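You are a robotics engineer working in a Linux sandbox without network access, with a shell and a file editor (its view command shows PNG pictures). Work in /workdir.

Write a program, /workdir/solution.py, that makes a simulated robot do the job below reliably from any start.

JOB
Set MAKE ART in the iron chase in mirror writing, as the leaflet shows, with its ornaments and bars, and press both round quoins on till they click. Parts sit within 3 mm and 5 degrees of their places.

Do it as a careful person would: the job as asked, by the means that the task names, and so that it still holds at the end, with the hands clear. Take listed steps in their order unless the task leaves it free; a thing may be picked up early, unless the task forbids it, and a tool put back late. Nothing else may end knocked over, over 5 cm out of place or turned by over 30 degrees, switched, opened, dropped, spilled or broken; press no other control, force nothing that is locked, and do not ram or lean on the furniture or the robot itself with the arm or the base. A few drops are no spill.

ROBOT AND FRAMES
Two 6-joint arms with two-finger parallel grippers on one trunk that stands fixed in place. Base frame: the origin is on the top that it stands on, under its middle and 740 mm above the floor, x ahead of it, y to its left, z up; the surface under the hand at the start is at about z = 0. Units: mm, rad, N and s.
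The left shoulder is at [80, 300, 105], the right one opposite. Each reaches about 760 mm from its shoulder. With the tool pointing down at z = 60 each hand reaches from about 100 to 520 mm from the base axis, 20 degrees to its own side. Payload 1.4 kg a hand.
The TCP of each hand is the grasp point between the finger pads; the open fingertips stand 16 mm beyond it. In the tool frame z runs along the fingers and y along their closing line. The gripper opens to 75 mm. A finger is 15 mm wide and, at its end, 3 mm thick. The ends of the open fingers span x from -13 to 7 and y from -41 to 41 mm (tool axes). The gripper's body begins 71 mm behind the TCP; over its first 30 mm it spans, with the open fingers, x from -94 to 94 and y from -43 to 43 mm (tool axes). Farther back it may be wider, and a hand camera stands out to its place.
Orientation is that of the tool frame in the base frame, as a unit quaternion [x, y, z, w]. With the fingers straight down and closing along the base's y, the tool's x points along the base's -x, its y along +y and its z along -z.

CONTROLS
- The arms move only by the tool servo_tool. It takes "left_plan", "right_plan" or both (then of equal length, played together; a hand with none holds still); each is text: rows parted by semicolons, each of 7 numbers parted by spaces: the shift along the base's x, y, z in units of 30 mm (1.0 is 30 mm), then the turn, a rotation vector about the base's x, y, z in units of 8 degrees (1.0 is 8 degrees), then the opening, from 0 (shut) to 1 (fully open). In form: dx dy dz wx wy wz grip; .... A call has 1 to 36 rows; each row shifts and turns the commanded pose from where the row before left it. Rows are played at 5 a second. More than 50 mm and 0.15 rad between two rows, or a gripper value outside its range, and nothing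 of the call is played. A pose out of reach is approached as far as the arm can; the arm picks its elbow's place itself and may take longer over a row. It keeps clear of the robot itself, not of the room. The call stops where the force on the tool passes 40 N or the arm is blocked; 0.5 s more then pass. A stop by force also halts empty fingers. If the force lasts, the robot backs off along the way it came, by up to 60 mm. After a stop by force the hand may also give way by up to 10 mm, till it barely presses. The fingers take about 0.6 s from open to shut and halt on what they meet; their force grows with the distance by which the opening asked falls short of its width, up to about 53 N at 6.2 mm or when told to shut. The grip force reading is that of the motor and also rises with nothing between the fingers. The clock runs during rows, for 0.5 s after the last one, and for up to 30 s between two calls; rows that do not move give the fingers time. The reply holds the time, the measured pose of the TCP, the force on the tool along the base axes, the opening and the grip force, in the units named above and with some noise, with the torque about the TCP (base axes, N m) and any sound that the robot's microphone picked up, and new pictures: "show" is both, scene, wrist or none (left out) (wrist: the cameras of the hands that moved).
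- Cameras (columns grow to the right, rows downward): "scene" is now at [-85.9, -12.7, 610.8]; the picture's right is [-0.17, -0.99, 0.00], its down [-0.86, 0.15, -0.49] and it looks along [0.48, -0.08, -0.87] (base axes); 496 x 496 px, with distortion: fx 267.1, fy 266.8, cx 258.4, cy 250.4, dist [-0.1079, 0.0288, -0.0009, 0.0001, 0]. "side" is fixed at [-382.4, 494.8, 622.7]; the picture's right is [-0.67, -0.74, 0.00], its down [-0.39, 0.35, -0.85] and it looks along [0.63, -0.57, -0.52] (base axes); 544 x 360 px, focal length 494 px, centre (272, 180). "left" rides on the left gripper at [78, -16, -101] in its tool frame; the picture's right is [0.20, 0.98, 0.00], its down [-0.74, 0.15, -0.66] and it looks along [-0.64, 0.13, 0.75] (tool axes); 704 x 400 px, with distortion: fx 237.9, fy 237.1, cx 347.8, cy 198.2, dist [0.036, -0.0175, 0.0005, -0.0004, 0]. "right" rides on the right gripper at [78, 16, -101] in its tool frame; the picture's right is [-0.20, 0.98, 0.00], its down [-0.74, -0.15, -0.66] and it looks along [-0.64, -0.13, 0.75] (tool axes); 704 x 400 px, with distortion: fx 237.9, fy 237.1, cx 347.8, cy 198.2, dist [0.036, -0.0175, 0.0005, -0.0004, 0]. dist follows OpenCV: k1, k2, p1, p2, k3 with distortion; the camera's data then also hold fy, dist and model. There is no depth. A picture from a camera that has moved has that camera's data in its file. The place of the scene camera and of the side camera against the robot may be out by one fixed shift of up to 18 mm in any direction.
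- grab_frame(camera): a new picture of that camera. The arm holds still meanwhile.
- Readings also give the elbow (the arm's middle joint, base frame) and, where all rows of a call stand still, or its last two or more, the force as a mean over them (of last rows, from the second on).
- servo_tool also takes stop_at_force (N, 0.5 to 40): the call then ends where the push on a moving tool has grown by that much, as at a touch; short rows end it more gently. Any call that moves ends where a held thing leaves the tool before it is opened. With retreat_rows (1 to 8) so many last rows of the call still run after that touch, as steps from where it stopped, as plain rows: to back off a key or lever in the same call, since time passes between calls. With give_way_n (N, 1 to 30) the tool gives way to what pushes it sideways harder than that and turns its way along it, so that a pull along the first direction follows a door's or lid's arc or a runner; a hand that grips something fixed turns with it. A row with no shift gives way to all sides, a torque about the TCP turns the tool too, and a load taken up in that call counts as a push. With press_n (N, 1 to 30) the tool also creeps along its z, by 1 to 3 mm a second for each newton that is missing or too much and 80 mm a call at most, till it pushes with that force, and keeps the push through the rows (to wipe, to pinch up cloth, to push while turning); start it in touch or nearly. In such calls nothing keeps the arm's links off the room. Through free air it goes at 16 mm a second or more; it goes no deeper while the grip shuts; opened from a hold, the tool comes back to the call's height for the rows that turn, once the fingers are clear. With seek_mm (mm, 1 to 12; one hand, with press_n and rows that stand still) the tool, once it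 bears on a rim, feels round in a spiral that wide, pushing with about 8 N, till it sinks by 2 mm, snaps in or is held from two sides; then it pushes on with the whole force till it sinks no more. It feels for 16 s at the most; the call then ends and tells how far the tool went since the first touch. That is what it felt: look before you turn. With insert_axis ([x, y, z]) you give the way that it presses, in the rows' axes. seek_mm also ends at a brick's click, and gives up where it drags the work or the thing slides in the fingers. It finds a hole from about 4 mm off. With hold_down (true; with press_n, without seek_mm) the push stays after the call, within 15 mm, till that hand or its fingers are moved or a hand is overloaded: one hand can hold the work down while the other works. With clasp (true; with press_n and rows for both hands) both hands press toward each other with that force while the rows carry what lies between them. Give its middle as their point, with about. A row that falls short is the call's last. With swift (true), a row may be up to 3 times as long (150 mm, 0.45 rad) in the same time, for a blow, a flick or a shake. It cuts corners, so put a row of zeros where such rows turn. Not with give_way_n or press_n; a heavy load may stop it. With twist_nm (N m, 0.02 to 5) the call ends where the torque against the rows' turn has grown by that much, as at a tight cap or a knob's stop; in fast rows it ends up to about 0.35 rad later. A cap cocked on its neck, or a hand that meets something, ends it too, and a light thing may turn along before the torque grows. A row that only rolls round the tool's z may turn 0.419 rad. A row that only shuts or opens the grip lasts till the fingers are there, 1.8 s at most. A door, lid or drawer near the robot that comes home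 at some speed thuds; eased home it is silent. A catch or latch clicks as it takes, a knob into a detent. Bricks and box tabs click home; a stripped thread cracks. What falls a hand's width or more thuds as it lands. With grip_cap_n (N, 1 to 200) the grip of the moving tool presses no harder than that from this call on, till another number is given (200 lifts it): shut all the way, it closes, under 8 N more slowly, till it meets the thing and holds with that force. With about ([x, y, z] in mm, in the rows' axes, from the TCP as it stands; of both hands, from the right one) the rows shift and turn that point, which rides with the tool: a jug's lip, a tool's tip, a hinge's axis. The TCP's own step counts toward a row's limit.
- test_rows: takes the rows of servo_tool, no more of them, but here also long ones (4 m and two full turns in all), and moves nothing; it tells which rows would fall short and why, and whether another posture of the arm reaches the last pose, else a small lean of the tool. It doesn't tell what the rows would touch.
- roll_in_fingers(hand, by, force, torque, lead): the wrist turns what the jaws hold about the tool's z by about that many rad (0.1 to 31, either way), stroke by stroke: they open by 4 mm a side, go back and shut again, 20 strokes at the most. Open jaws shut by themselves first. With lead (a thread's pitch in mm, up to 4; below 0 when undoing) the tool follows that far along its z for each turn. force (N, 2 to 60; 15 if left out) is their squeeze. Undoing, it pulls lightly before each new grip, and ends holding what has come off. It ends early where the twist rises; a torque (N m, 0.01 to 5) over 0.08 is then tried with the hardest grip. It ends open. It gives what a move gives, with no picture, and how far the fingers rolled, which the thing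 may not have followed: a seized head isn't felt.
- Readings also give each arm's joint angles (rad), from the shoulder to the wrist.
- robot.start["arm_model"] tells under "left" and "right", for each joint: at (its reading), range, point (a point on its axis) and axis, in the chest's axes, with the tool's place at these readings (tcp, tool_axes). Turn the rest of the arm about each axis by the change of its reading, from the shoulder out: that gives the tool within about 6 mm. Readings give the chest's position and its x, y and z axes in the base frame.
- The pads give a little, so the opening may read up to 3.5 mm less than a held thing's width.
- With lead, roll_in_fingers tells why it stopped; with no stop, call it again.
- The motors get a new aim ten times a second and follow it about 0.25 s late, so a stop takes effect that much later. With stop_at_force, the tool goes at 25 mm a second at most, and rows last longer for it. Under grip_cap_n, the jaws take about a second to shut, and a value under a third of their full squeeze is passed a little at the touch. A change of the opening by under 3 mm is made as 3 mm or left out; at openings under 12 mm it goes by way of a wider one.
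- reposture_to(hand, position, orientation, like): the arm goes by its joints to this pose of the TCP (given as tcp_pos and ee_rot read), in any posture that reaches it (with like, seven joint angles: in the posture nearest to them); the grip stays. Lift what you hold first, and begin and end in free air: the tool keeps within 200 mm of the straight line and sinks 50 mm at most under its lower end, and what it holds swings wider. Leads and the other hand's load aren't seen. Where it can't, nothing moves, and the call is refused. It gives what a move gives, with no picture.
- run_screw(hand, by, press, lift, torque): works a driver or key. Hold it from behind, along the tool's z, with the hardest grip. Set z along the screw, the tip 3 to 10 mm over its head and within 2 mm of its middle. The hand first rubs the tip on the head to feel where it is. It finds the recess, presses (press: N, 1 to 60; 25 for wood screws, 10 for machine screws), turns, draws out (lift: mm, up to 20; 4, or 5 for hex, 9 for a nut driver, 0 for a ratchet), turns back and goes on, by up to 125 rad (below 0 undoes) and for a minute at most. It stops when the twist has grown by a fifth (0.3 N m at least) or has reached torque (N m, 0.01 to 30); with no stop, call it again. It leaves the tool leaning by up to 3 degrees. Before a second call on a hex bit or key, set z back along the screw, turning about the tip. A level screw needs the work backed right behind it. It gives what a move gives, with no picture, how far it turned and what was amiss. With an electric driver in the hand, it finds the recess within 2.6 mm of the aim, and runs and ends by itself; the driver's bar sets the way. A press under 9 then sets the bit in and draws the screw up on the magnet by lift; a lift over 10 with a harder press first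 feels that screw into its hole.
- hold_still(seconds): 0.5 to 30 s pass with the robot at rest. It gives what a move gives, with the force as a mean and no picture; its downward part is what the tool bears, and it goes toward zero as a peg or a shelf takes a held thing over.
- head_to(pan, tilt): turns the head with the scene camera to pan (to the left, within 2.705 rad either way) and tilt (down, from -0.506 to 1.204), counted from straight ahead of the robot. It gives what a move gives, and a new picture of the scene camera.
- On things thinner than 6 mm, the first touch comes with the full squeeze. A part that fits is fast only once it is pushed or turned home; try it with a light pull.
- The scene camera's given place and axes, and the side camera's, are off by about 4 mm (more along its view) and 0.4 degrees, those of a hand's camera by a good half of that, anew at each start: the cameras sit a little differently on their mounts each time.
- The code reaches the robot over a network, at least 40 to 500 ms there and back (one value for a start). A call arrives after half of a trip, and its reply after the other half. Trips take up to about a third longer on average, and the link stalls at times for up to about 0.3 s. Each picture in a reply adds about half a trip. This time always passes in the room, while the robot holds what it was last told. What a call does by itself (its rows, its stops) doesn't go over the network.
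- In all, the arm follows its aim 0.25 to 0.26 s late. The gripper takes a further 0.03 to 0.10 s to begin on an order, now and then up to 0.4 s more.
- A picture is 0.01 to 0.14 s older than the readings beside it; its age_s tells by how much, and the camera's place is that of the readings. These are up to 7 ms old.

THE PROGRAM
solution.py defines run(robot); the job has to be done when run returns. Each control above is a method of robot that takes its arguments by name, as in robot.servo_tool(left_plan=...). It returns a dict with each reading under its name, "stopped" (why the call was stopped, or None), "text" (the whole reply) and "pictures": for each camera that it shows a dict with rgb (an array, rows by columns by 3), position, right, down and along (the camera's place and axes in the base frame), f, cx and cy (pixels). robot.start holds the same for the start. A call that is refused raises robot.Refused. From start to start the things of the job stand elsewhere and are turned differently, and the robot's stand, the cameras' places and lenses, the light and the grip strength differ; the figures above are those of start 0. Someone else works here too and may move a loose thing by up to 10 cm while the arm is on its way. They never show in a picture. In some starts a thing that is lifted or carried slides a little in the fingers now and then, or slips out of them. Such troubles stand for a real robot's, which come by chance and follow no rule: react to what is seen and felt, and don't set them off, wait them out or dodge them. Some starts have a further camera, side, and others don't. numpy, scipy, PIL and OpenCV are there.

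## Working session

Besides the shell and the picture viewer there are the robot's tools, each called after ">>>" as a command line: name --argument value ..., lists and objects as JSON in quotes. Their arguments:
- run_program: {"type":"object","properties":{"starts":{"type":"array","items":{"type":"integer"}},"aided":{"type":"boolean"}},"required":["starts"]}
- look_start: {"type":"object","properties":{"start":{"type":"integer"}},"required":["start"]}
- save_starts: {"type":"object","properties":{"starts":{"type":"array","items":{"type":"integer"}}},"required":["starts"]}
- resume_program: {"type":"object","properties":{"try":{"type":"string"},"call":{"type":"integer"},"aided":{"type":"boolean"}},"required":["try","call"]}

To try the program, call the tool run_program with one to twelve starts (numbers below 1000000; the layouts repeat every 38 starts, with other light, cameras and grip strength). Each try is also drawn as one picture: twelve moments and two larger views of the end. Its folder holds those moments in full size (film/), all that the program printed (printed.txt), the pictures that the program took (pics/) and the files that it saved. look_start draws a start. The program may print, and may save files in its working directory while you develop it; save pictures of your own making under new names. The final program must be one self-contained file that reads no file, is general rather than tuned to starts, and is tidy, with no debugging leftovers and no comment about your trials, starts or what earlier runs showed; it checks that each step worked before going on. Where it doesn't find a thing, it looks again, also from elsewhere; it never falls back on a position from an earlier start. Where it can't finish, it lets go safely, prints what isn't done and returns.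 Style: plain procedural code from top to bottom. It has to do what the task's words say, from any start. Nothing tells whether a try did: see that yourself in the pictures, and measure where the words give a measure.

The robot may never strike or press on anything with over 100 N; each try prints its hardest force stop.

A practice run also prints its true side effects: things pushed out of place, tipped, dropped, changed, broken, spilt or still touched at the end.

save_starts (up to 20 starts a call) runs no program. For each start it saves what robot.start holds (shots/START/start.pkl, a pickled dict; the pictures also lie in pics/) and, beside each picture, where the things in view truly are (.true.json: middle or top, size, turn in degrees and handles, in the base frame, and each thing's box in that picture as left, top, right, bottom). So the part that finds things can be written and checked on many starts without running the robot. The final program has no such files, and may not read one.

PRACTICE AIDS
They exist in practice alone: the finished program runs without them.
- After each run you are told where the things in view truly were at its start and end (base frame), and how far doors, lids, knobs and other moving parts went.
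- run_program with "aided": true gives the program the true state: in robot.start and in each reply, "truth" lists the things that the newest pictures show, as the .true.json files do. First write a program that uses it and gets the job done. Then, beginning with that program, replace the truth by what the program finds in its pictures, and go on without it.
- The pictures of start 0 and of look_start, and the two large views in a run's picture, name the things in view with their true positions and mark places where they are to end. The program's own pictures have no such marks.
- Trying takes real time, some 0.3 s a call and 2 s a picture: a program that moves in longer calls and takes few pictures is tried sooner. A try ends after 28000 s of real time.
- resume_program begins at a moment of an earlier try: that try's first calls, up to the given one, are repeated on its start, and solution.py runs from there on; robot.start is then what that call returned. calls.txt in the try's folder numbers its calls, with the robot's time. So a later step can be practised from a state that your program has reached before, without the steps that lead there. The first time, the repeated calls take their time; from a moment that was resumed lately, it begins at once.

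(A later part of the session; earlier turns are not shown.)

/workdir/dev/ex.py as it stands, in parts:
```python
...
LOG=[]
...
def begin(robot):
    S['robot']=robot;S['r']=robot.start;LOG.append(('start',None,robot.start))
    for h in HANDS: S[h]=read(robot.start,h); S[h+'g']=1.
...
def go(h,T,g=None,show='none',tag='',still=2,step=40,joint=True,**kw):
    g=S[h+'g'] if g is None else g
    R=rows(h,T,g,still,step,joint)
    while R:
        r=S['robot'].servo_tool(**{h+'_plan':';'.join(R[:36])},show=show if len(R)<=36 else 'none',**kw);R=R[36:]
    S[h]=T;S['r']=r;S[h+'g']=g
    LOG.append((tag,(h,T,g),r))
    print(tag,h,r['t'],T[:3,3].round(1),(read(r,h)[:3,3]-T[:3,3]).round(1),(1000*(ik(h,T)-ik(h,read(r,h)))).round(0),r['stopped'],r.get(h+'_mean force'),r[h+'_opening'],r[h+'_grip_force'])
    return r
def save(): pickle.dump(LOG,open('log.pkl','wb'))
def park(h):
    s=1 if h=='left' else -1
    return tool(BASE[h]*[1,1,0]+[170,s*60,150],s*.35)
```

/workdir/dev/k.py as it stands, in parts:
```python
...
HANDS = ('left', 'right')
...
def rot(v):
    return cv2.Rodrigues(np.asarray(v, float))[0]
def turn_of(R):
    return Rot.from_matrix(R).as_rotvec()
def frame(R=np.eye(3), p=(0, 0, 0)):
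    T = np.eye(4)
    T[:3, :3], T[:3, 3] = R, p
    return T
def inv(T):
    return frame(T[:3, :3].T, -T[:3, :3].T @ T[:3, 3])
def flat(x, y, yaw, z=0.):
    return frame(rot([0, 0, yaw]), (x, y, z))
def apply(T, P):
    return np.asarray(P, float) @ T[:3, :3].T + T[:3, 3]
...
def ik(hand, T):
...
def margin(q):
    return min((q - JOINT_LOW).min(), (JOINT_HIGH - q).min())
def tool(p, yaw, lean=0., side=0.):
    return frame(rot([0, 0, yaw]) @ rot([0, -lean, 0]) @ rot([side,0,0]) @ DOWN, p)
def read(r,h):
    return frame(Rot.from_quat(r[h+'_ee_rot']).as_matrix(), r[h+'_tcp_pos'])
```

View /workdir/v/m0.png

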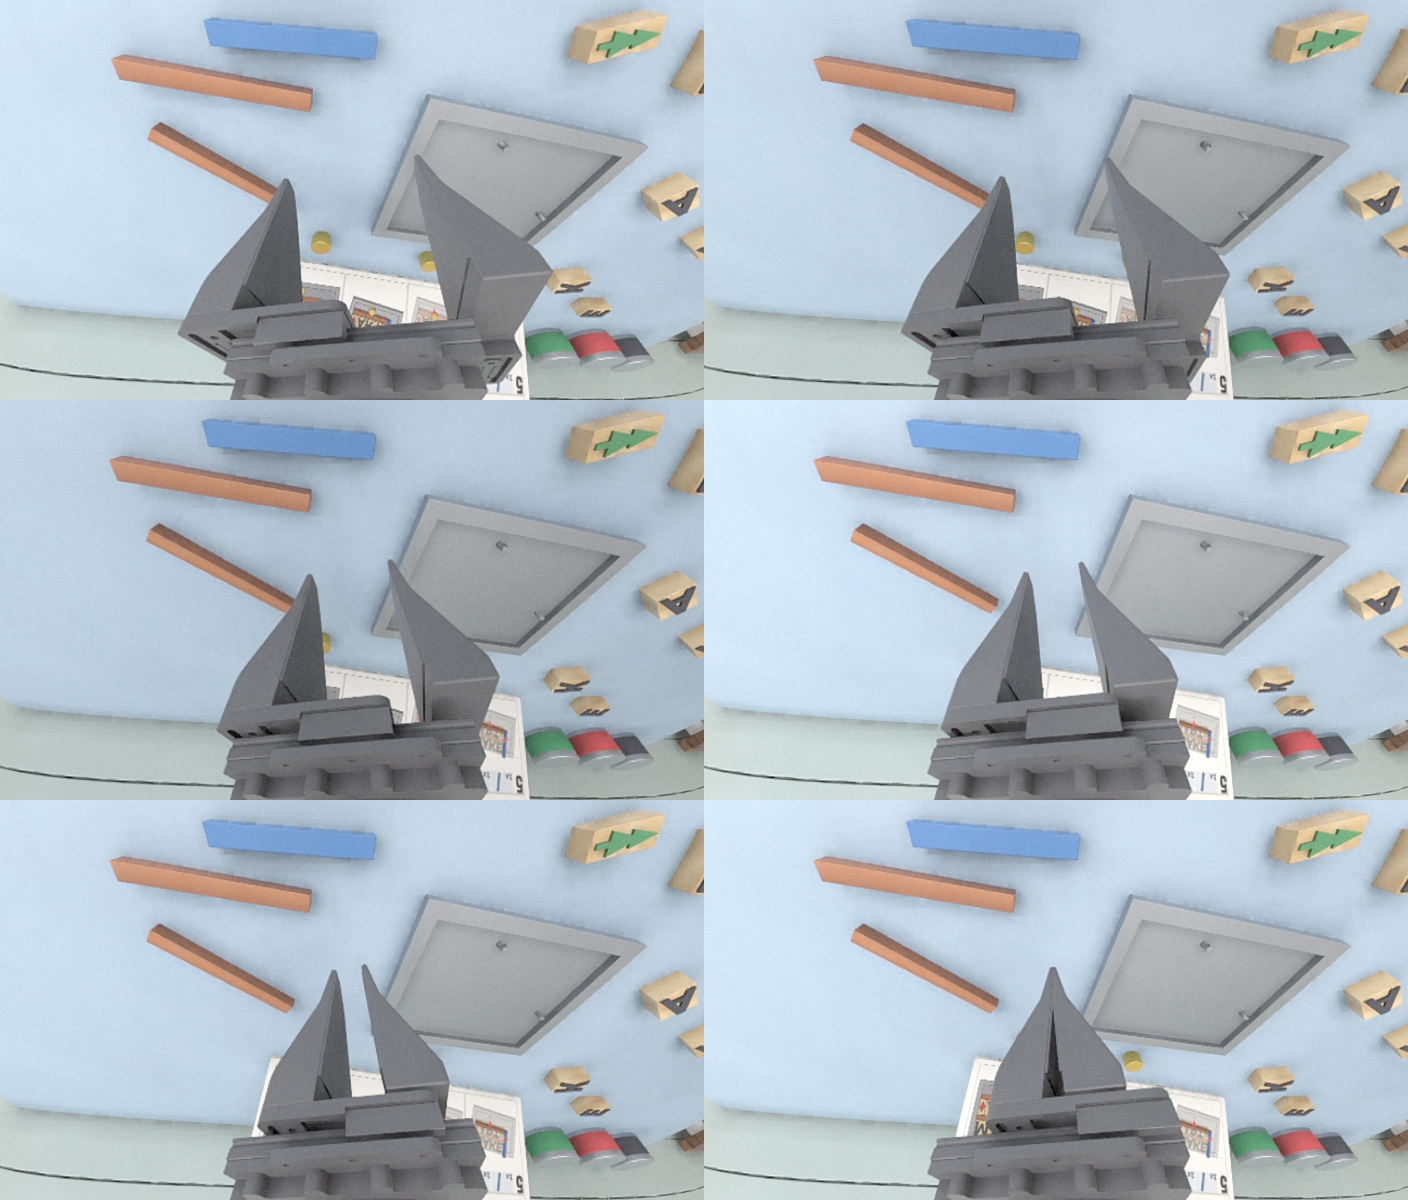

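View /workdir/v/a.png

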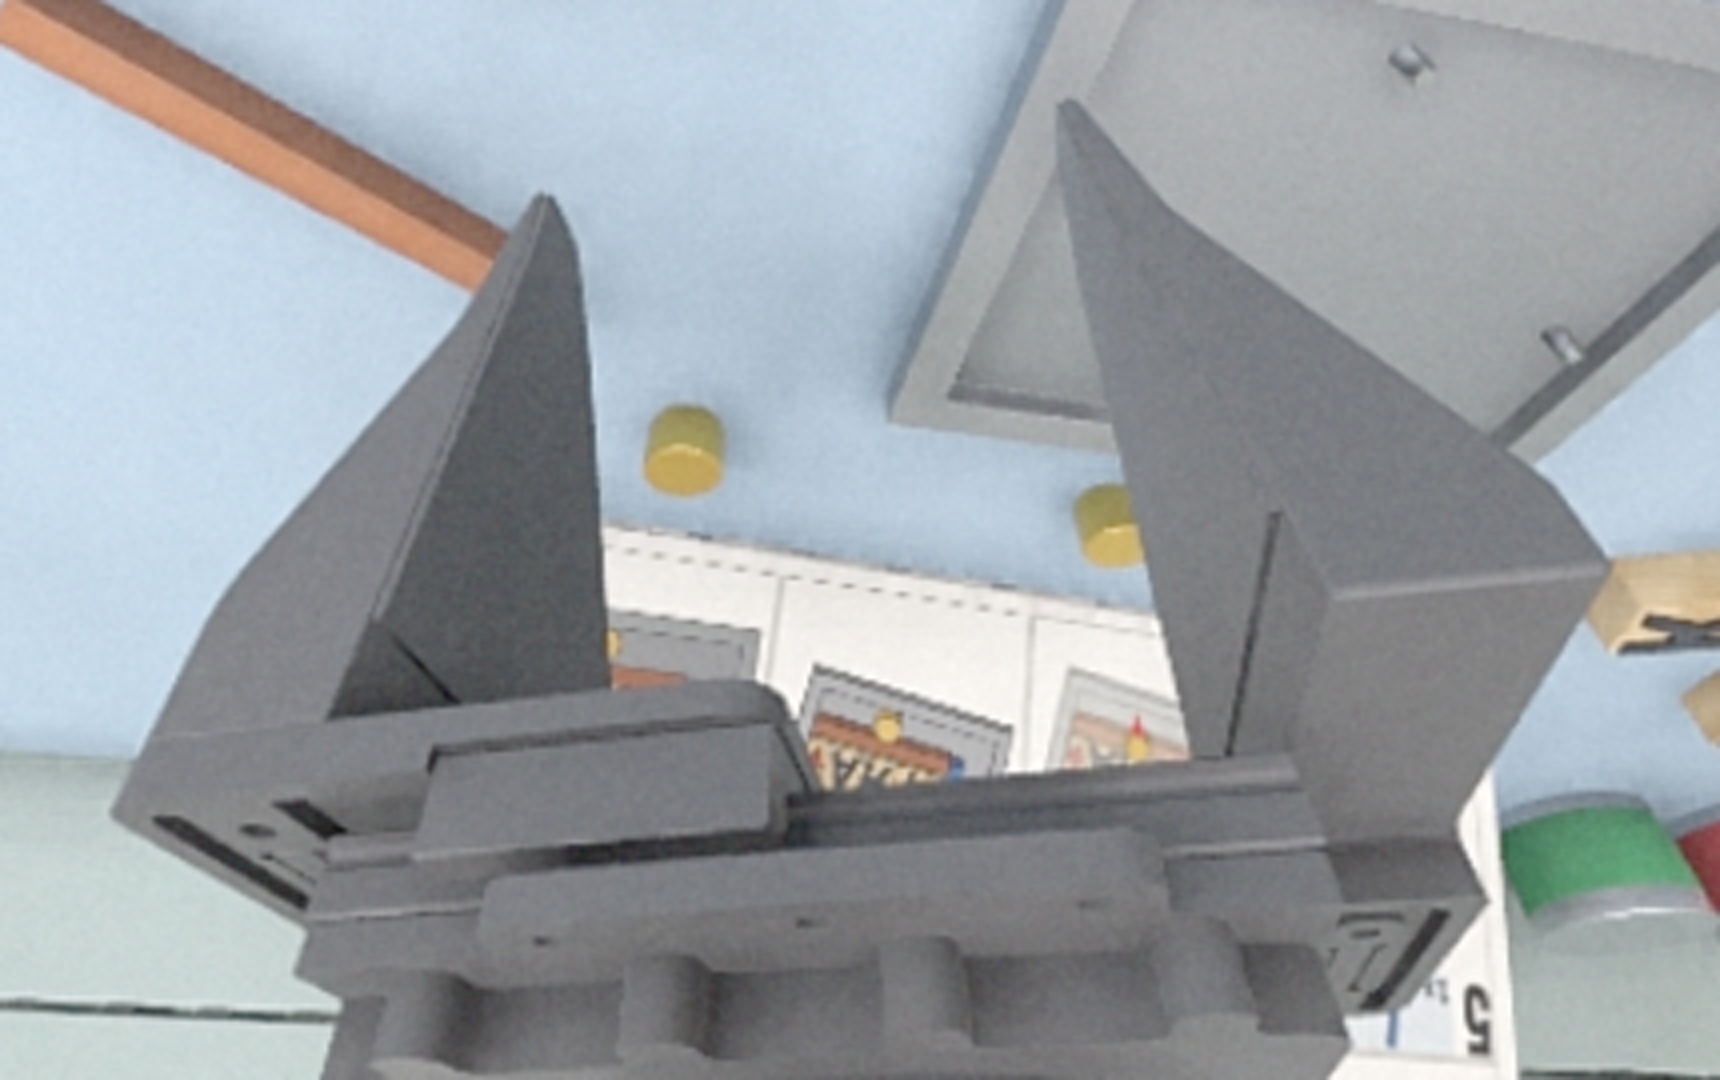

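```bash
cd /workdir; sed -i 's/^    print(tag,h/    S.get("quiet",1) or print(tag,h/' dev/ex.py; cat > dev/p2.py <<'E'

def run(robot):
    begin(robot)
    for h in HANDS: go(h,park(h))
    go('left',tool([240,110,170],-.85,.7),1,tag='v')
    for z in (120,60):
      for yaw,g in ((.8,1),(.8+1.57,1),(.8+1.57,0),(.8-1.57,0),(.8-1.57,1),(-.2,1)):
        w=np.array([330,-70,z])
        T=tool(w-rot([0,0,yaw])@[44,0,0],yaw)
        print(margin(ik('right',T)))
        r=go('right',T,g,tag='r',still=4,show='scene')
        LOG.append(('pic',r,robot.grab_frame(camera='left')))
        LOG.append(('side',r,robot.grab_frame(camera='side')))
    save()
E
cat dev/k.py dev/ex.py dev/p2.py > solution.py; python3 -c "
import pickle
for s in range(0,38,4):
    st=pickle.load(open(f'shots/{s}/start.pkl','rb'))
    print(s,[(p['f'],p.get('fy'),p['cx'],p['cy'],p.get('dist',0),p.get('model')) for k,p in st['pictures'].items() if k in('left','scene')])"
```

```text
0 [(267.1, 266.8, 258.4, 250.4, array([-1.079e-01,  2.880e-02, -9.000e-04,  1.000e-04,  0.000e+00]), 'radial'), (237.9, 237.1, 347.8, 198.2, array([ 0.036 , -0.0175,  0.0005, -0.0004,  0.    ]), 'radial')]
4 [(275.5, 275.2, 258.4, 250.4, array([-1.079e-01,  2.880e-02, -9.000e-04,  1.000e-04,  0.000e+00]), 'radial'), (237.9, 237.1, 347.8, 198.2, array([ 0.036 , -0.0175,  0.0005, -0.0004,  0.    ]), 'radial')]
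8 [(245.8, 245.4, 258.4, 250.4, array([-1.079e-01,  2.880e-02, -9.000e-04,  1.000e-04,  0.000e+00]), 'radial'), (237.9, 237.1, 347.8, 198.2, array([ 0.036 , -0.0175,  0.0005, -0.0004,  0.    ]), 'radial')]
12 [(227.7, 227.4, 258.4, 250.4, array([-1.079e-01,  2.880e-02, -9.000e-04,  1.000e-04,  0.000e+00]), 'radial'), (237.9, 237.1, 347.8, 198.2, array([ 0.036 , -0.0175,  0.0005, -0.0004,  0.    ]), 'radial')]
16 [(215.4, 215.2, 258.4, 250.4, array([-1.079e-01,  2.880e-02, -9.000e-04,  1.000e-04,  0.000e+00]), 'radial'), (237.9, 237.1, 347.8, 198.2, array([ 0.036 , -0.0175,  0.0005, -0.0004,  0.    ]), 'radial')]
20 [(235.0, 234.7, 258.4, 250.4, array([-1.079e-01,  2.880e-02, -9.000e-04,  1.000e-04,  0.000e+00]), 'radial'), (237.9, 237.1, 347.8, 198.2, array([ 0.036 , -0.0175,  0.0005, -0.0004,  0.    ]), 'radial')]
24 [(276.2, 275.8, 258.4, 250.4, array([-1.079e-01,  2.880e-02, -9.000e-04,  1.000e-04,  0.000e+00]), 'radial'), (237.9, 237.1, 347.8, 198.2, array([ 0.036 , -0.0175,  0.0005, -0.0004,  0.    ]), 'radial')]
28 [(220.4, 220.1, 258.4, 250.4, array([-1.079e-01,  2.880e-02, -9.000e-04,  1.000e-04,  0.000e+00]), 'radial'), (237.9, 237.1, 347.8, 198.2, array([ 0.036 , -0.0175,  0.0005, -0.0004,  0.    ]), 'radial')]
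32 [(260.2, 259.8, 258.4, 250.4, array([-1.079e-01,  2.880e-02, -9.000e-04,  1.000e-04,  0.000e+00]), 'radial'), (237.9, 237.1, 347.8, 198.2, array([ 0.036 , -0.0175,  0.0005, -0.0004,  0.    ]), 'radial')]
36 [(294.4, 294.0, 258.4, 250.4, array([-1.079e-01,  2.880e-02, -9.000e-04,  1.000e-04,  0.000e+00]), 'radial'), (237.9, 237.1, 347.8, 198.2, array([ 0.036 , -0.0175,  0.0005, -0.0004,  0.    ]), 'radial')]
```

>>> run_program --starts '[18]' --aided true

```text
start 18: the program ran to its end; ended at 59 s after 39 calls; force stops 0; side effects: none; picture: runs/006_start18/film.png
truly, at the start (base frame, mm): iron chase middle [349.0, -40.0, 8.0], turned -90.0 degrees; letter m block middle [249.0, 193.0, 12.0], turned -111.0 degrees; letter a block middle [301.0, 291.0, 12.0], turned -100.0 degrees; letter k block middle [99.0, 7.0, 12.0], turned -178.0 degrees; letter e block middle [200.0, -29.0, 12.0], turned -53.0 degrees; diamond ornament block middle [447.0, 315.0, 12.0], turned 152.0 degrees; letter a block middle [234.0, 336.0, 12.0], turned 106.0 degrees; letter r block middle [371.0, 245.0, 12.0], turned 44.0 degrees; letter t block middle [498.0, 200.0, 12.0], turned -178.0 degrees; tree ornament block middle [393.0, 128.0, 12.0], turned -25.0 degrees; long spacing bar middle [221.0, -194.0, 7.0], turned -82.0 degrees; long spacing bar middle [313.0, -255.0, 7.0], turned 67.0 degrees; side bar middle [422.0, -310.0, 7.0], turned -42.0 degrees; round quoin middle [481.0, 25.0, 10.0], turned -76.0 degrees; round quoin middle [442.0, -392.0, 10.0], turned -94.0 degrees; ink tin middle [699.0, 320.0, 28.0], turned 0.0 degrees
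truly, at the end (base frame, mm): iron chase middle [349.0, -40.0, 8.0], turned -90.0 degrees; letter m block middle [249.0, 193.0, 12.0], turned -111.0 degrees; letter a block middle [301.0, 291.0, 12.0], turned -100.0 degrees; letter k block middle [99.0, 7.0, 12.0], turned -178.0 degrees; letter e block middle [200.0, -29.0, 12.0], turned -53.0 degrees; diamond ornament block middle [447.0, 315.0, 12.0], turned 152.0 degrees; letter a block middle [234.0, 336.0, 12.0], turned 106.0 degrees; letter r block middle [371.0, 245.0, 12.0], turned 44.0 degrees; letter t block middle [498.0, 200.0, 12.0], turned -178.0 degrees; tree ornament block middle [393.0, 128.0, 12.0], turned -25.0 degrees; long spacing bar middle [221.0, -194.0, 7.0], turned -82.0 degrees; long spacing bar middle [313.0, -255.0, 7.0], turned 67.0 degrees; side bar middle [422.0, -310.0, 7.0], turned -42.0 degrees; round quoin middle [481.0, 25.0, 10.0], turned -76.0 degrees; round quoin middle [442.0, -392.0, 10.0], turned -94.0 degrees; leaflet middle [637.0, -44.0, 133.0], turned -89.0 degrees
0.18226543531767017
0.18226543531767028
0.18226543531767028
0.18226543531767017
0.18226543531767017
0.18226543531767017
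0.4140340463911745
0.38556817768521046
0.38556817768521046
0.4140340463911745
0.4140340463911745
0.4140340463911745
```

```bash
cd /workdir; cat > dev/a4.py <<'E'
import sys;sys.path.insert(0,'dev')
from k import *
import pickle
L=pickle.load(open('runs/006_start18/log.pkl','rb'))
F=[x[2]['pictures']['left']['rgb'][::-1,::-1,::-1] for x in L if x[0]=='pic']
g=lambda im: (255*(im/255.)**.7).astype(np.uint8)
ims=[g(f) for f in F]
cv2.imwrite('v/m0.png',np.vstack([np.hstack(ims[i*2:i*2+2]) for i in range(3)]))
F=[x[2]['pictures']['side']['rgb'][:,:,::-1] for x in L if x[0]=='side']
cv2.imwrite('v/m1.png',np.vstack([np.hstack([cv2.resize(f[:260,140:450],None,fx=2,fy=2,interpolation=cv2.INTER_CUBIC) for f in F[i*3:i*3+3]]) for i in range(2)]))
E
python3 dev/a4.py
```

```text
(no output)
```

View /workdir/v/m0.png

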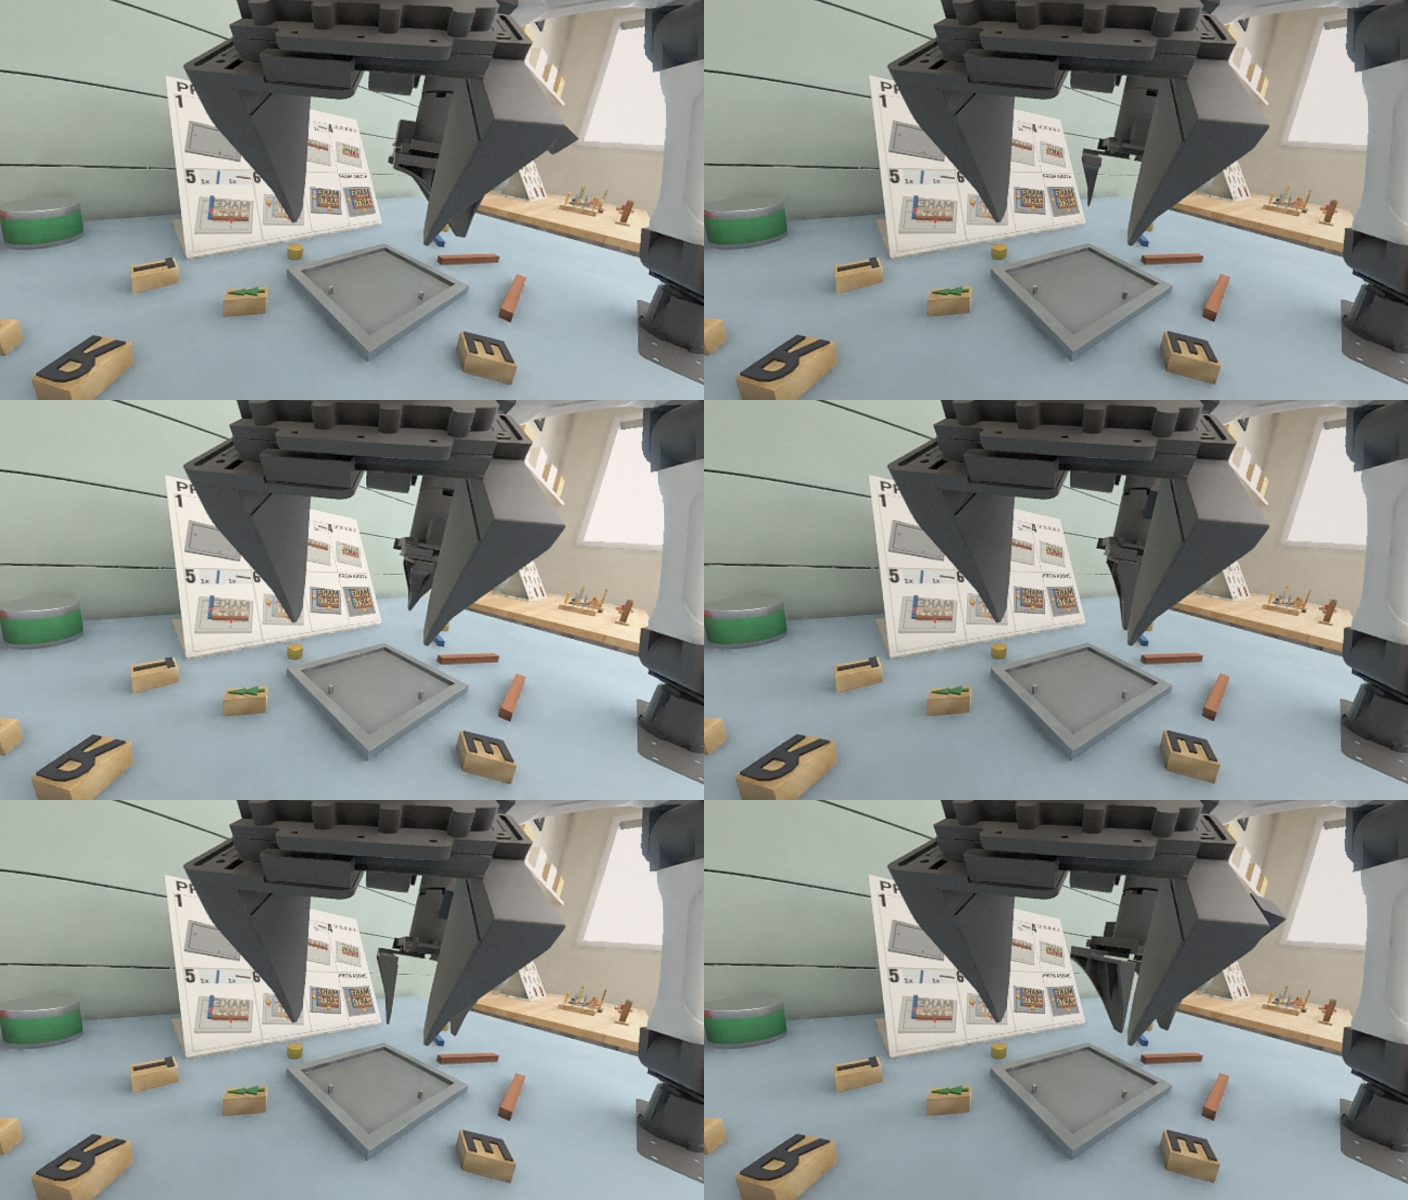

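View /workdir/v/m1.png

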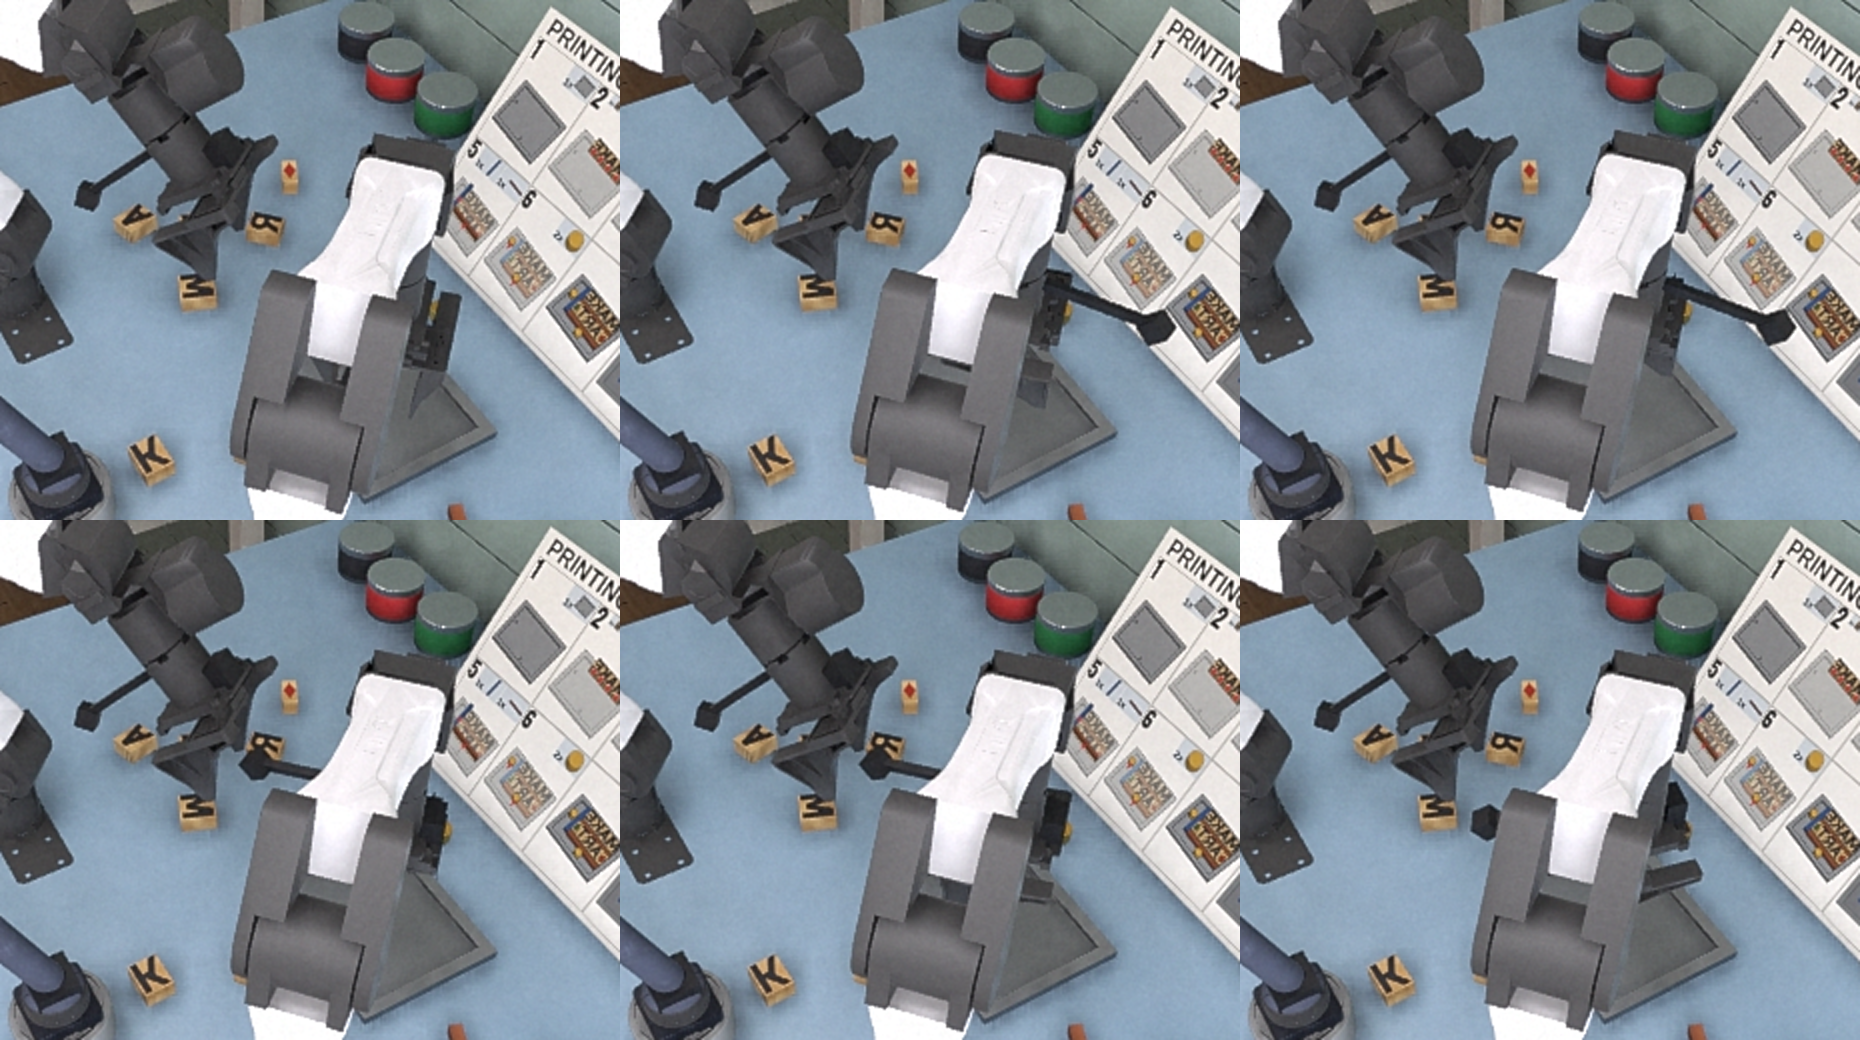

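```bash
cd /workdir; cat >> dev/k.py <<'E'

def camera(pic):
    U, _, Vt = np.linalg.svd(np.array([pic['right'], pic['down'], pic['along']]).T)
    K = np.array([[pic['f'], 0, pic['cx']], [0, pic.get('fy', pic['f']), pic['cy']], [0, 0, 1]])
    return {'T': frame(U @ Vt, pic['position']), 'K': K, 'dist': np.array(pic.get('dist', np.zeros(5)), float), 'rgb': pic['rgb']}
def pixels(cam, P):
    z = np.maximum(P[..., 2], 1e-3)
    x, y = P[..., 0] / z, P[..., 1] / z
    k1, k2, p1, p2, k3 = cam['dist']
    r = np.minimum(x * x + y * y, 3.6)
    k = 1 + r * (k1 + r * (k2 + r * k3))
    u, v = x * k + 2 * p1 * x * y + p2 * (r + 2 * x * x), y * k + 2 * p2 * x * y + p1 * (r + 2 * y * y)
    K = cam['K']
    return np.stack([K[0, 0] * u + K[0, 2], K[1, 1] * v + K[1, 2]], -1)
def rays(cam, uv):
    u = cv2.undistortPointsIter(np.array(uv, float).reshape(-1, 1, 2), cam['K'], cam['dist'], None, None, (3, 30, 1e-6)).reshape(-1, 2)
    return np.c_[u, np.ones(len(u))]
E
cat > dev/a5.py <<'E'
import sys;sys.path.insert(0,'dev')
from k import *
import pickle
np.set_printoptions(suppress=True,linewidth=200,precision=2)
out=[]
for s in (2,9,18):
  L=pickle.load(open(f'runs/005_start{s}/log.pkl','rb'))
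  F=[(x[1][0],x[2]) for x in L if x[0]=='finger']
  for h,r in (F[0],F[8]):
    c=camera(r['pictures'][h]); X=inv(read(r,h))@c['T']; print(s,h,X[:3,3],X[:3,:3].ravel())
    S=5
    gx,gz=np.meshgrid(np.arange(-70*S,30*S)/S,np.arange(-75*S,30*S)/S)
    y=-37.5 if h=='right' else 37.5
    uv=pixels(c,apply(inv(X),np.stack([gx,gx*0+y,gz],-1))).astype('f')
    im=cv2.remap((255*(c['rgb'][:,:,::-1]/255.)**.6).astype(np.uint8),uv[...,0],uv[...,1],cv2.INTER_CUBIC)
    for v in range(-70,30,10):
        for w in range(-70,30,10): cv2.circle(im,((v+70)*S,(w+75)*S),3 if v==0 and w==0 else 1,(0,0,255),-1)
    out.append(im)
cv2.imwrite('v/a.png',np.vstack([np.hstack(out[0::2]),np.hstack(out[1::2])]))
E
python3 dev/a5.py
```

```text
2 left [  77.45  -15.13 -100.87] [ 0.21 -0.74 -0.64  0.98  0.16  0.13  0.   -0.66  0.75]
2 right [  78.42   15.78 -101.3 ] [-0.2  -0.74 -0.64  0.98 -0.15 -0.13 -0.   -0.65  0.76]
9 left [  78.99  -16.98 -100.71] [ 0.2  -0.74 -0.64  0.98  0.15  0.13  0.   -0.66  0.75]
9 right [  77.35   16.57 -100.99] [-0.2  -0.74 -0.64  0.98 -0.15 -0.13  0.   -0.66  0.75]
18 left [  77.98  -17.06 -100.97] [ 0.2  -0.74 -0.64  0.98  0.15  0.13  0.   -0.66  0.76]
18 right [  78.09   16.08 -101.01] [-0.2  -0.74 -0.64  0.98 -0.15 -0.13 -0.   -0.66  0.76]
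```

View /workdir/v/a.png

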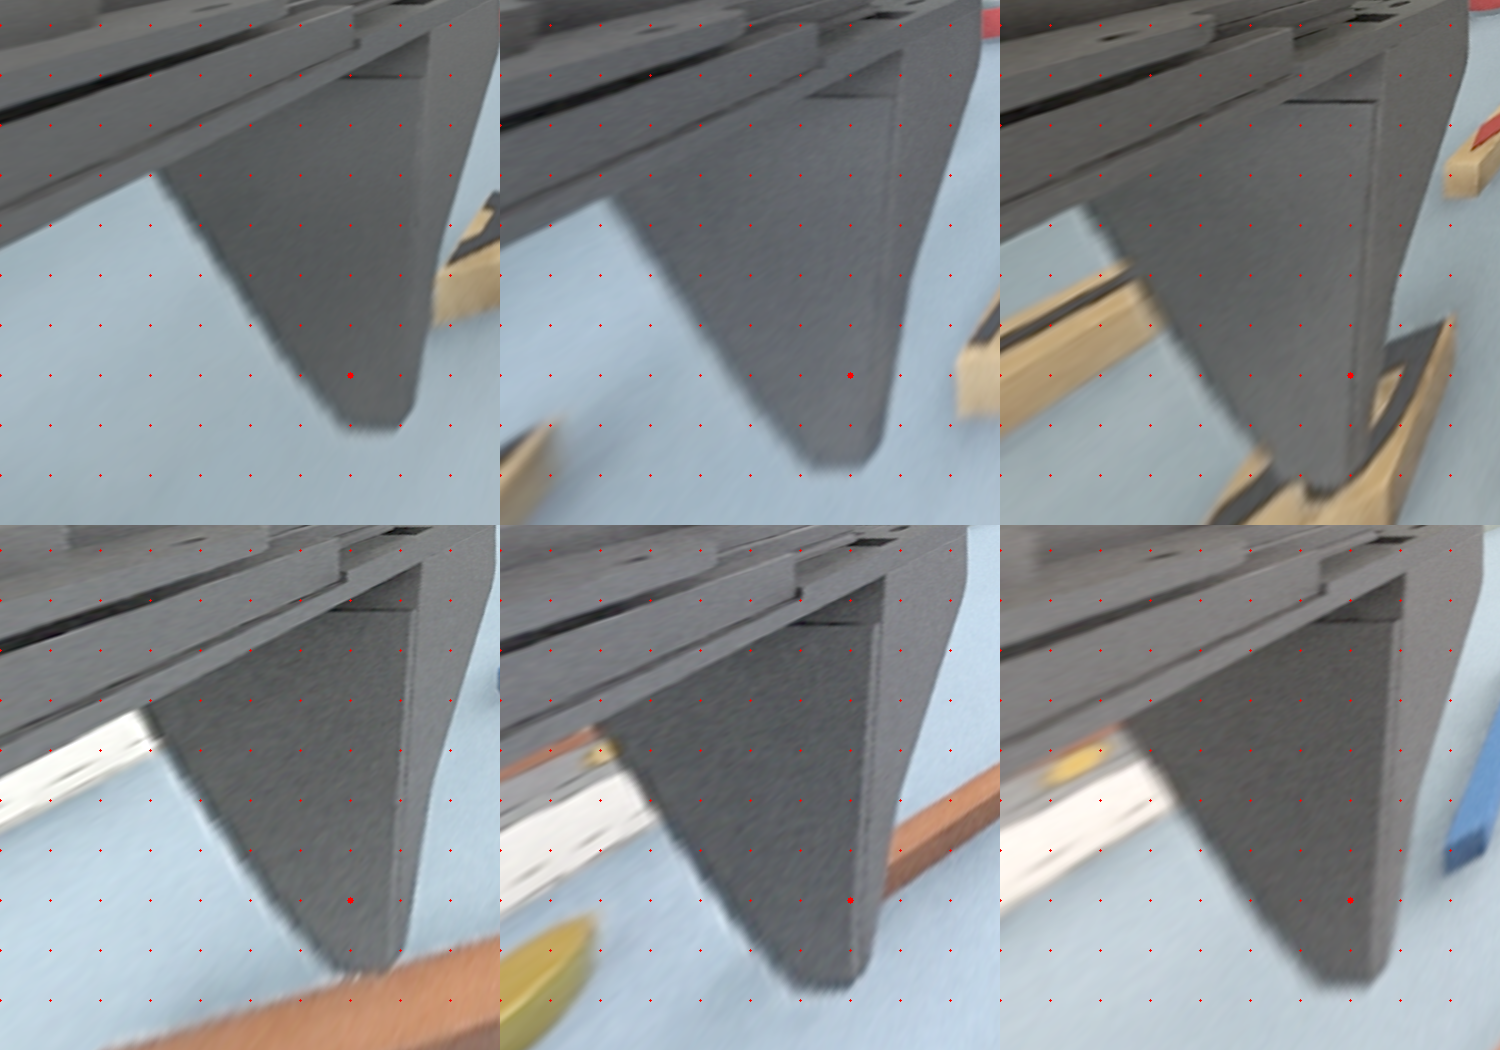

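```bash
cd /workdir; cat > dev/vis0.py <<'E'
from k import *
from scipy.ndimage import gaussian_filter1d, maximum_filter1d
def along(a,b,step=3.,trim=1.5):
    a,b=np.array(a,float),np.array(b,float);L=np.linalg.norm(b-a);t=(b-a)/L
    n=max(1,int(round((L-2*trim)/step)))
    s=trim+(L-2*trim)*(np.arange(n)+.5)/n
    return np.c_[a+s[:,None]*t,np.tile(t,(n,1))]
def ring(hx,hy,z): return [(hx,hy,z),(-hx,hy,z),(-hx,-hy,z),(hx,-hy,z)]
def loop(P,step=3.): return np.vstack([along(a,b,step) for a,b in zip(P,P[1:]+P[:1])])
def hidden(eye,P,boxes):
    out=np.zeros(len(P),bool)
    for T,lo,hi in boxes:
        Ti=inv(T);e=apply(Ti,eye);d=apply(Ti,P)-e
        d[np.abs(d)<1e-9]=1e-9
        a,b=(np.array(lo)+.15-e)/d,(np.array(hi)-.15-e)/d
        t0,t1=np.minimum(a,b).max(1),np.maximum(a,b).min(1)
        out|=(t0<t1)&(t0<.999)&(t1>0)
    return out
def twist(x,c):
    R=rot(x[3:]);return frame(R,x[:3]+c-R@c)
def jac(cam,T,P):
    # d pixel / d twist (object frame, about the origin)
    uv=pixels(cam,apply(T,P));J=[]
    for k in range(6):
        x=np.zeros(6);x[k]=1e-2 if k<3 else 1e-4
        J.append((pixels(cam,apply(T@frame(rot(x[3:]),x[:3]),P))-uv)/x[k])
    return uv,np.stack(J,-1)
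def profiles(cam,uv,n,R):
    d=np.arange(-R-3,R+3.01,.5);t=n[:,::-1]*[1,-1]
    if 'img' not in cam: cam['img']=cam['rgb'].astype('f')
    p=0
    for s in (-1.5,-.5,.5,1.5):
        m=(uv[:,None]+d[None,:,None]*n[:,None]+s*t[:,None]).astype('f')
        p=p+cv2.remap(cam['img'],m[...,0],m[...,1],cv2.INTER_CUBIC,borderMode=cv2.BORDER_REPLICATE)/4
    m=uv[:,None]+d[None,:,None]*n[:,None]
    free=cv2.remap(cam['free'],m[...,0].astype('f'),m[...,1].astype('f'),cv2.INTER_NEAREST,borderValue=0)>0
    g=gaussian_filter1d(p,1.6,axis=1,order=1)*2
    mag=np.linalg.norm(g,axis=2)/(np.linalg.norm(gaussian_filter1d(p,3,axis=1),axis=2)+40)
    return d[6:-6],(mag*free)[:,6:-6],free[:,6:-6]
def fit(cam,T0,model,B,wide=True,seed=0):
    rng=np.random.default_rng(seed)
    u=np.zeros(B.shape[1])
    def at(u):
        x=B@u;return T0@frame(rot(x[3:]),x[:3])
    def look(u,R):
        T=at(u);E,lab=model(inv(T)[:3,3])
        uv,J=jac(cam,T,E[:,:3]);t=pixels(cam,apply(T,E[:,:3]+E[:,3:]))-uv
        n=(t/np.linalg.norm(t,axis=1)[:,None])[:,::-1]*[1,-1]
        H,W=cam['free'].shape
        ok=(apply(T,E[:,:3])[:,2]>20)&(uv>-R/2).all(1)&(uv<[W+R/2,H+R/2]).all(1)
        uv,J,n,E,lab=uv[ok],J[ok],n[ok],E[ok],lab[ok]
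        d,mag,free=profiles(cam,uv,n,R)
        return uv,n,np.einsum('ij,ijk->ik',n,J)@B,d,mag,free,E,lab
    for scale in ((1,.4,.15) if wide else ()):
        uv,n,A,d,mag,free,E,lab=look(u,4)
        R=int(np.clip(3*scale*np.percentile(np.linalg.norm(A,axis=1),80),4,60))
        uv,n,A,d,mag,free,E,lab=look(u,R)
        peak=np.where(mag>=maximum_filter1d(mag,5,axis=1),mag,0)
        peak=np.clip((peak-.008)/.04,0,1)
        m,S=np.zeros(len(u)),np.eye(len(u))*scale**2
        for it in range(9):
            X=rng.multivariate_normal(m,S,3000);X[0]=m
            sig=max(1.,.2*np.sqrt(np.median(np.einsum('ij,jk,ik->i',A,S,A))))
            sc=gaussian_filter1d(peak,2*sig,axis=1)*2*sig*2.507
            sc=np.where(free,np.minimum(sc,1),.3)
            idx=np.clip(np.rint((X@A.T+R)*2).astype(int),0,len(d)-1)
            score=sc[np.arange(len(A)),idx].sum(1)-.5*((X+u)**2).sum(1)
            best=X[np.argsort(-score)[:60]];m=best[:20].mean(0);S=np.cov(best.T)*1.3+1e-8*np.eye(len(u))
        u=u+m
    for R,sig in ((4,1.5),(3,1.),(2,.6),(2,.4),(2,.4)):
        uv,n,A,d,mag,free,E,lab=look(u,R)
        peak=(mag[:,1:-1]>mag[:,:-2])&(mag[:,1:-1]>=mag[:,2:])&free[:,:-2]&free[:,2:]
        sc=np.where(peak,np.minimum(mag[:,1:-1],.08)*np.exp(-.5*(d[1:-1]/R)**2*2),0)
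        k=sc.argmax(1)+1;i=np.arange(len(k));a,b,c=mag[i,k-1],mag[i,k],mag[i,k+1]
        r=d[k]+.25*(a-c)/np.minimum(a-2*b+c,-1e-9)
        w0=np.clip((b-.008)/.04,0,1)*(sc.max(1)>0)
        du=np.zeros(len(u))
        for it in range(5):
            e=r-A@du;w=w0/(1+(e/sig)**2)**2/.6**2
            Hs=(A.T*w)@A+np.eye(len(u))
            du=np.linalg.solve(Hs,(A.T*w)@r-u)
        u=u+du
    e=r-A@du;vis=free[:,len(d)//2]
    return dict(T=at(u),u=u,H=Hs,e=e,w=w0,uv=uv,n=n,E=E,lab=lab,r=r,vis=vis,good=((np.abs(e)<1)&(w0>.1)).sum()/max(1,vis.sum()))
I4=np.eye(4)
def chase_model(ox=102.5,oy=84,ix=88.5,iy=70,h=15,f=3):
    parts=[loop(ring(ox,oy,h)),loop(ring(ox,oy,0)),loop(ring(ix,iy,h)),loop(ring(ix,iy,f))]
    E=np.vstack(parts);lab=np.concatenate([np.full(len(p),i) for i,p in enumerate(parts)])
    boxes=[(I4,(-ox,iy,0),(ox,oy,h)),(I4,(-ox,-oy,0),(ox,-iy,h)),(I4,(ix,-oy,0),(ox,oy,h)),(I4,(-ox,-oy,0),(-ix,oy,h)),(I4,(-ox,-oy,0),(ox,oy,f))]
    def model(eye):
        v=~hidden(eye,E[:,:3],boxes);return E[v],lab[v]
    return model
def draw(cam,res,s=2):
    im=cv2.resize(cam['rgb'][:,:,::-1],None,fx=s,fy=s,interpolation=cv2.INTER_CUBIC)
    for R in res:
      for p,e,w,v in zip(R['uv'],R['e'],R['w'],R['vis']):
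        if v: cv2.circle(im,tuple(np.rint((p+.5)*s-.5).astype(int)),1,(0,255,0) if abs(e)<1 and w>.1 else (0,0,255),-1)
    return im
E
cat > dev/a6.py <<'E'
import sys;sys.path.insert(0,'dev')
from vis0 import *
import pickle,time
np.set_printoptions(suppress=True,linewidth=200,precision=2)
out=[];ims=[]
for s in (2,9,18):
  L=pickle.load(open(f'runs/005_start{s}/log.pkl','rb'))
  for h in HANDS:
    V=[x for x in L if x[0]=='view' and x[1][0]==h]
    G=np.array([x[2]['pictures'][h]['rgb'].mean(2) for x in V])
    mask=(np.percentile(G,80,axis=0)<125).astype(np.uint8)
    mask[:130]=0
    free=1-cv2.dilate(mask,np.ones((7,7),np.uint8));free[:2]=0;free[-2:]=0;free[:,:2]=0;free[:,-2:]=0
    for x in V:
        r=x[2];c=camera(r['pictures'][h]);c['free']=free
        C=flat(349,-40,-np.pi/2)
        T0=inv(c['T'])@C
        p=apply(inv(C),read(r,h)[:3,3])
        B=np.diag([7,7,7,.04,.04,.04]);B[:3,3:]=np.cross(p,np.eye(3)*.04).T
        t=time.time();R=fit(c,T0,chase_model(),B)
        Tt=C@inv(R['T'])@inv(c['T'])@read(r,h)
        out.append(dict(s=s,h=h,cmd=x[1][1],read=read(r,h),cam=c['T'],true=C@inv(R['T']),R=R,K=c['K'],dist=c['dist'],ja=r[h+'_joint angles']))
        if len(out)%8==0: print(s,h,round(time.time()-t,2),round(R['good'],2),R['vis'].sum(),np.std(R['e'][np.abs(R['e'])<1]).round(2),Tt[:3,3]-read(r,h)[:3,3],np.degrees(turn_of(Tt[:3,:3]@read(r,h)[:3,:3].T)))
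        if len(out)%50==0: ims.append(draw(c,[R],1.3))
pickle.dump(out,open('views.pkl','wb'))
print(np.sort([o['R']['good'] for o in out])[:40])
cv2.imwrite('v/a.png',np.vstack([np.hstack(ims[0:2]),np.hstack(ims[2:4])]))
E
python3 dev/a6.py
```

```text
2 left 0.32 0.77 265 0.27 [ 2.83 -0.71 -1.31] [ 2.24 -1.87  1.47]
2 left 0.43 0.86 279 0.35 [ 0.7  -4.91  0.66] [ 1.06 -2.48  2.15]
2 left 0.45 0.81 338 0.31 [ 2.87 -2.54 -0.95] [ 1.4  -2.47  2.39]
2 right 0.47 0.73 396 0.28 [ 3.42 -1.75 -0.96] [-0.42  1.97  3.5 ]
2 right 0.4 0.84 411 0.36 [ 2.36 -2.34 -1.03] [-0.57  0.78  3.77]
2 right 0.52 0.72 369 0.39 [-3.32 -2.72 -0.04] [0.23 1.22 3.91]
2 right 0.53 0.85 524 0.39 [-0.22 -5.69  0.64] [-0.45  2.57  3.01]
9 left 0.4 0.84 396 0.39 [-5.56 -5.17  3.95] [-1.19 -1.93 -0.83]
9 left 0.36 0.84 368 0.29 [-4.35 -3.3   2.82] [-1.12 -1.85 -0.7 ]
9 left 0.43 0.71 388 0.33 [-2.15 -5.96  1.9 ] [-1.78 -1.39 -0.74]
9 left 0.61 0.83 480 0.38 [-7.07 -6.98  3.2 ] [-1.51 -1.72 -1.07]
9 right 0.46 0.73 414 0.29 [-2.7   0.33  1.1 ] [ 0.58  0.05 -0.07]
9 right 0.47 0.85 476 0.35 [-4.34 -1.2   0.5 ] [ 0.58 -0.4  -0.23]
9 right 0.52 0.8 506 0.32 [-1.62  2.88  4.6 ] [ 0.86 -0.2  -0.31]
9 right 0.57 0.85 562 0.32 [-5.72  4.24 -0.04] [ 1.42 -0.7  -0.52]
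18 left 0.42 0.91 299 0.32 [-3.3   9.96 -3.09] [ 1.44  3.48 -1.98]
18 left 0.37 0.87 231 0.32 [ 3.44 17.07 -5.74] [ 2.04  2.88 -2.  ]
18 left 0.47 0.78 416 0.31 [10.49 13.07 -3.45] [ 1.91  3.02 -1.39]
18 left 0.5 0.8 425 0.36 [-3.09 11.58 -2.46] [ 1.53  2.98 -1.92]
18 right 0.33 0.75 370 0.29 [-2.08  5.18  2.89] [ 0.52 -2.33 -0.24]
18 right 0.27 0.73 288 0.25 [-4.45  6.73  1.35] [ 2.14 -1.27 -0.6 ]
18 right 0.43 0.88 335 0.36 [-2.87  4.38  6.24] [ 1.17 -1.79 -0.48]
18 right 0.34 0.73 397 0.34 [-3.21  5.25  3.76] [ 1.58 -1.72 -0.45]
[0.65 0.67 0.68 0.68 0.68 0.69 0.69 0.69 0.7  0.7  0.7  0.7  0.7  0.71 0.71 0.71 0.71 0.71 0.71 0.71 0.71 0.71 0.71 0.71 0.71 0.72 0.72 0.72 0.72 0.72 0.72 0.72 0.72 0.72 0.73 0.73 0.73 0.73 0.73
 0.73]Traceback (most recent call last):
  File "/workdir/dev/a6.py", line 27, in <module>
    cv2.imwrite('v/a.png',np.vstack([np.hstack(ims[0:2]),np.hstack(ims[2:4])]))
                          ~~~~~~~~~^^^^^^^^^^^^^^^^^^^^^^^^^^^^^^^^^^^^^^^^^^^
    return _nx.concatenate(arrs, 0, dtype=dtype, casting=casting)
           ~~~~~~~~~~~~~~~^^^^^^^^^^^^^^^^^^^^^^^^^^^^^^^^^^^^^^^
ValueError: all the input array dimensions except for the concatenation axis must match exactly, but along dimension 1, the array at index 0 has size 1830 and the array at index 1 has size 915
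```

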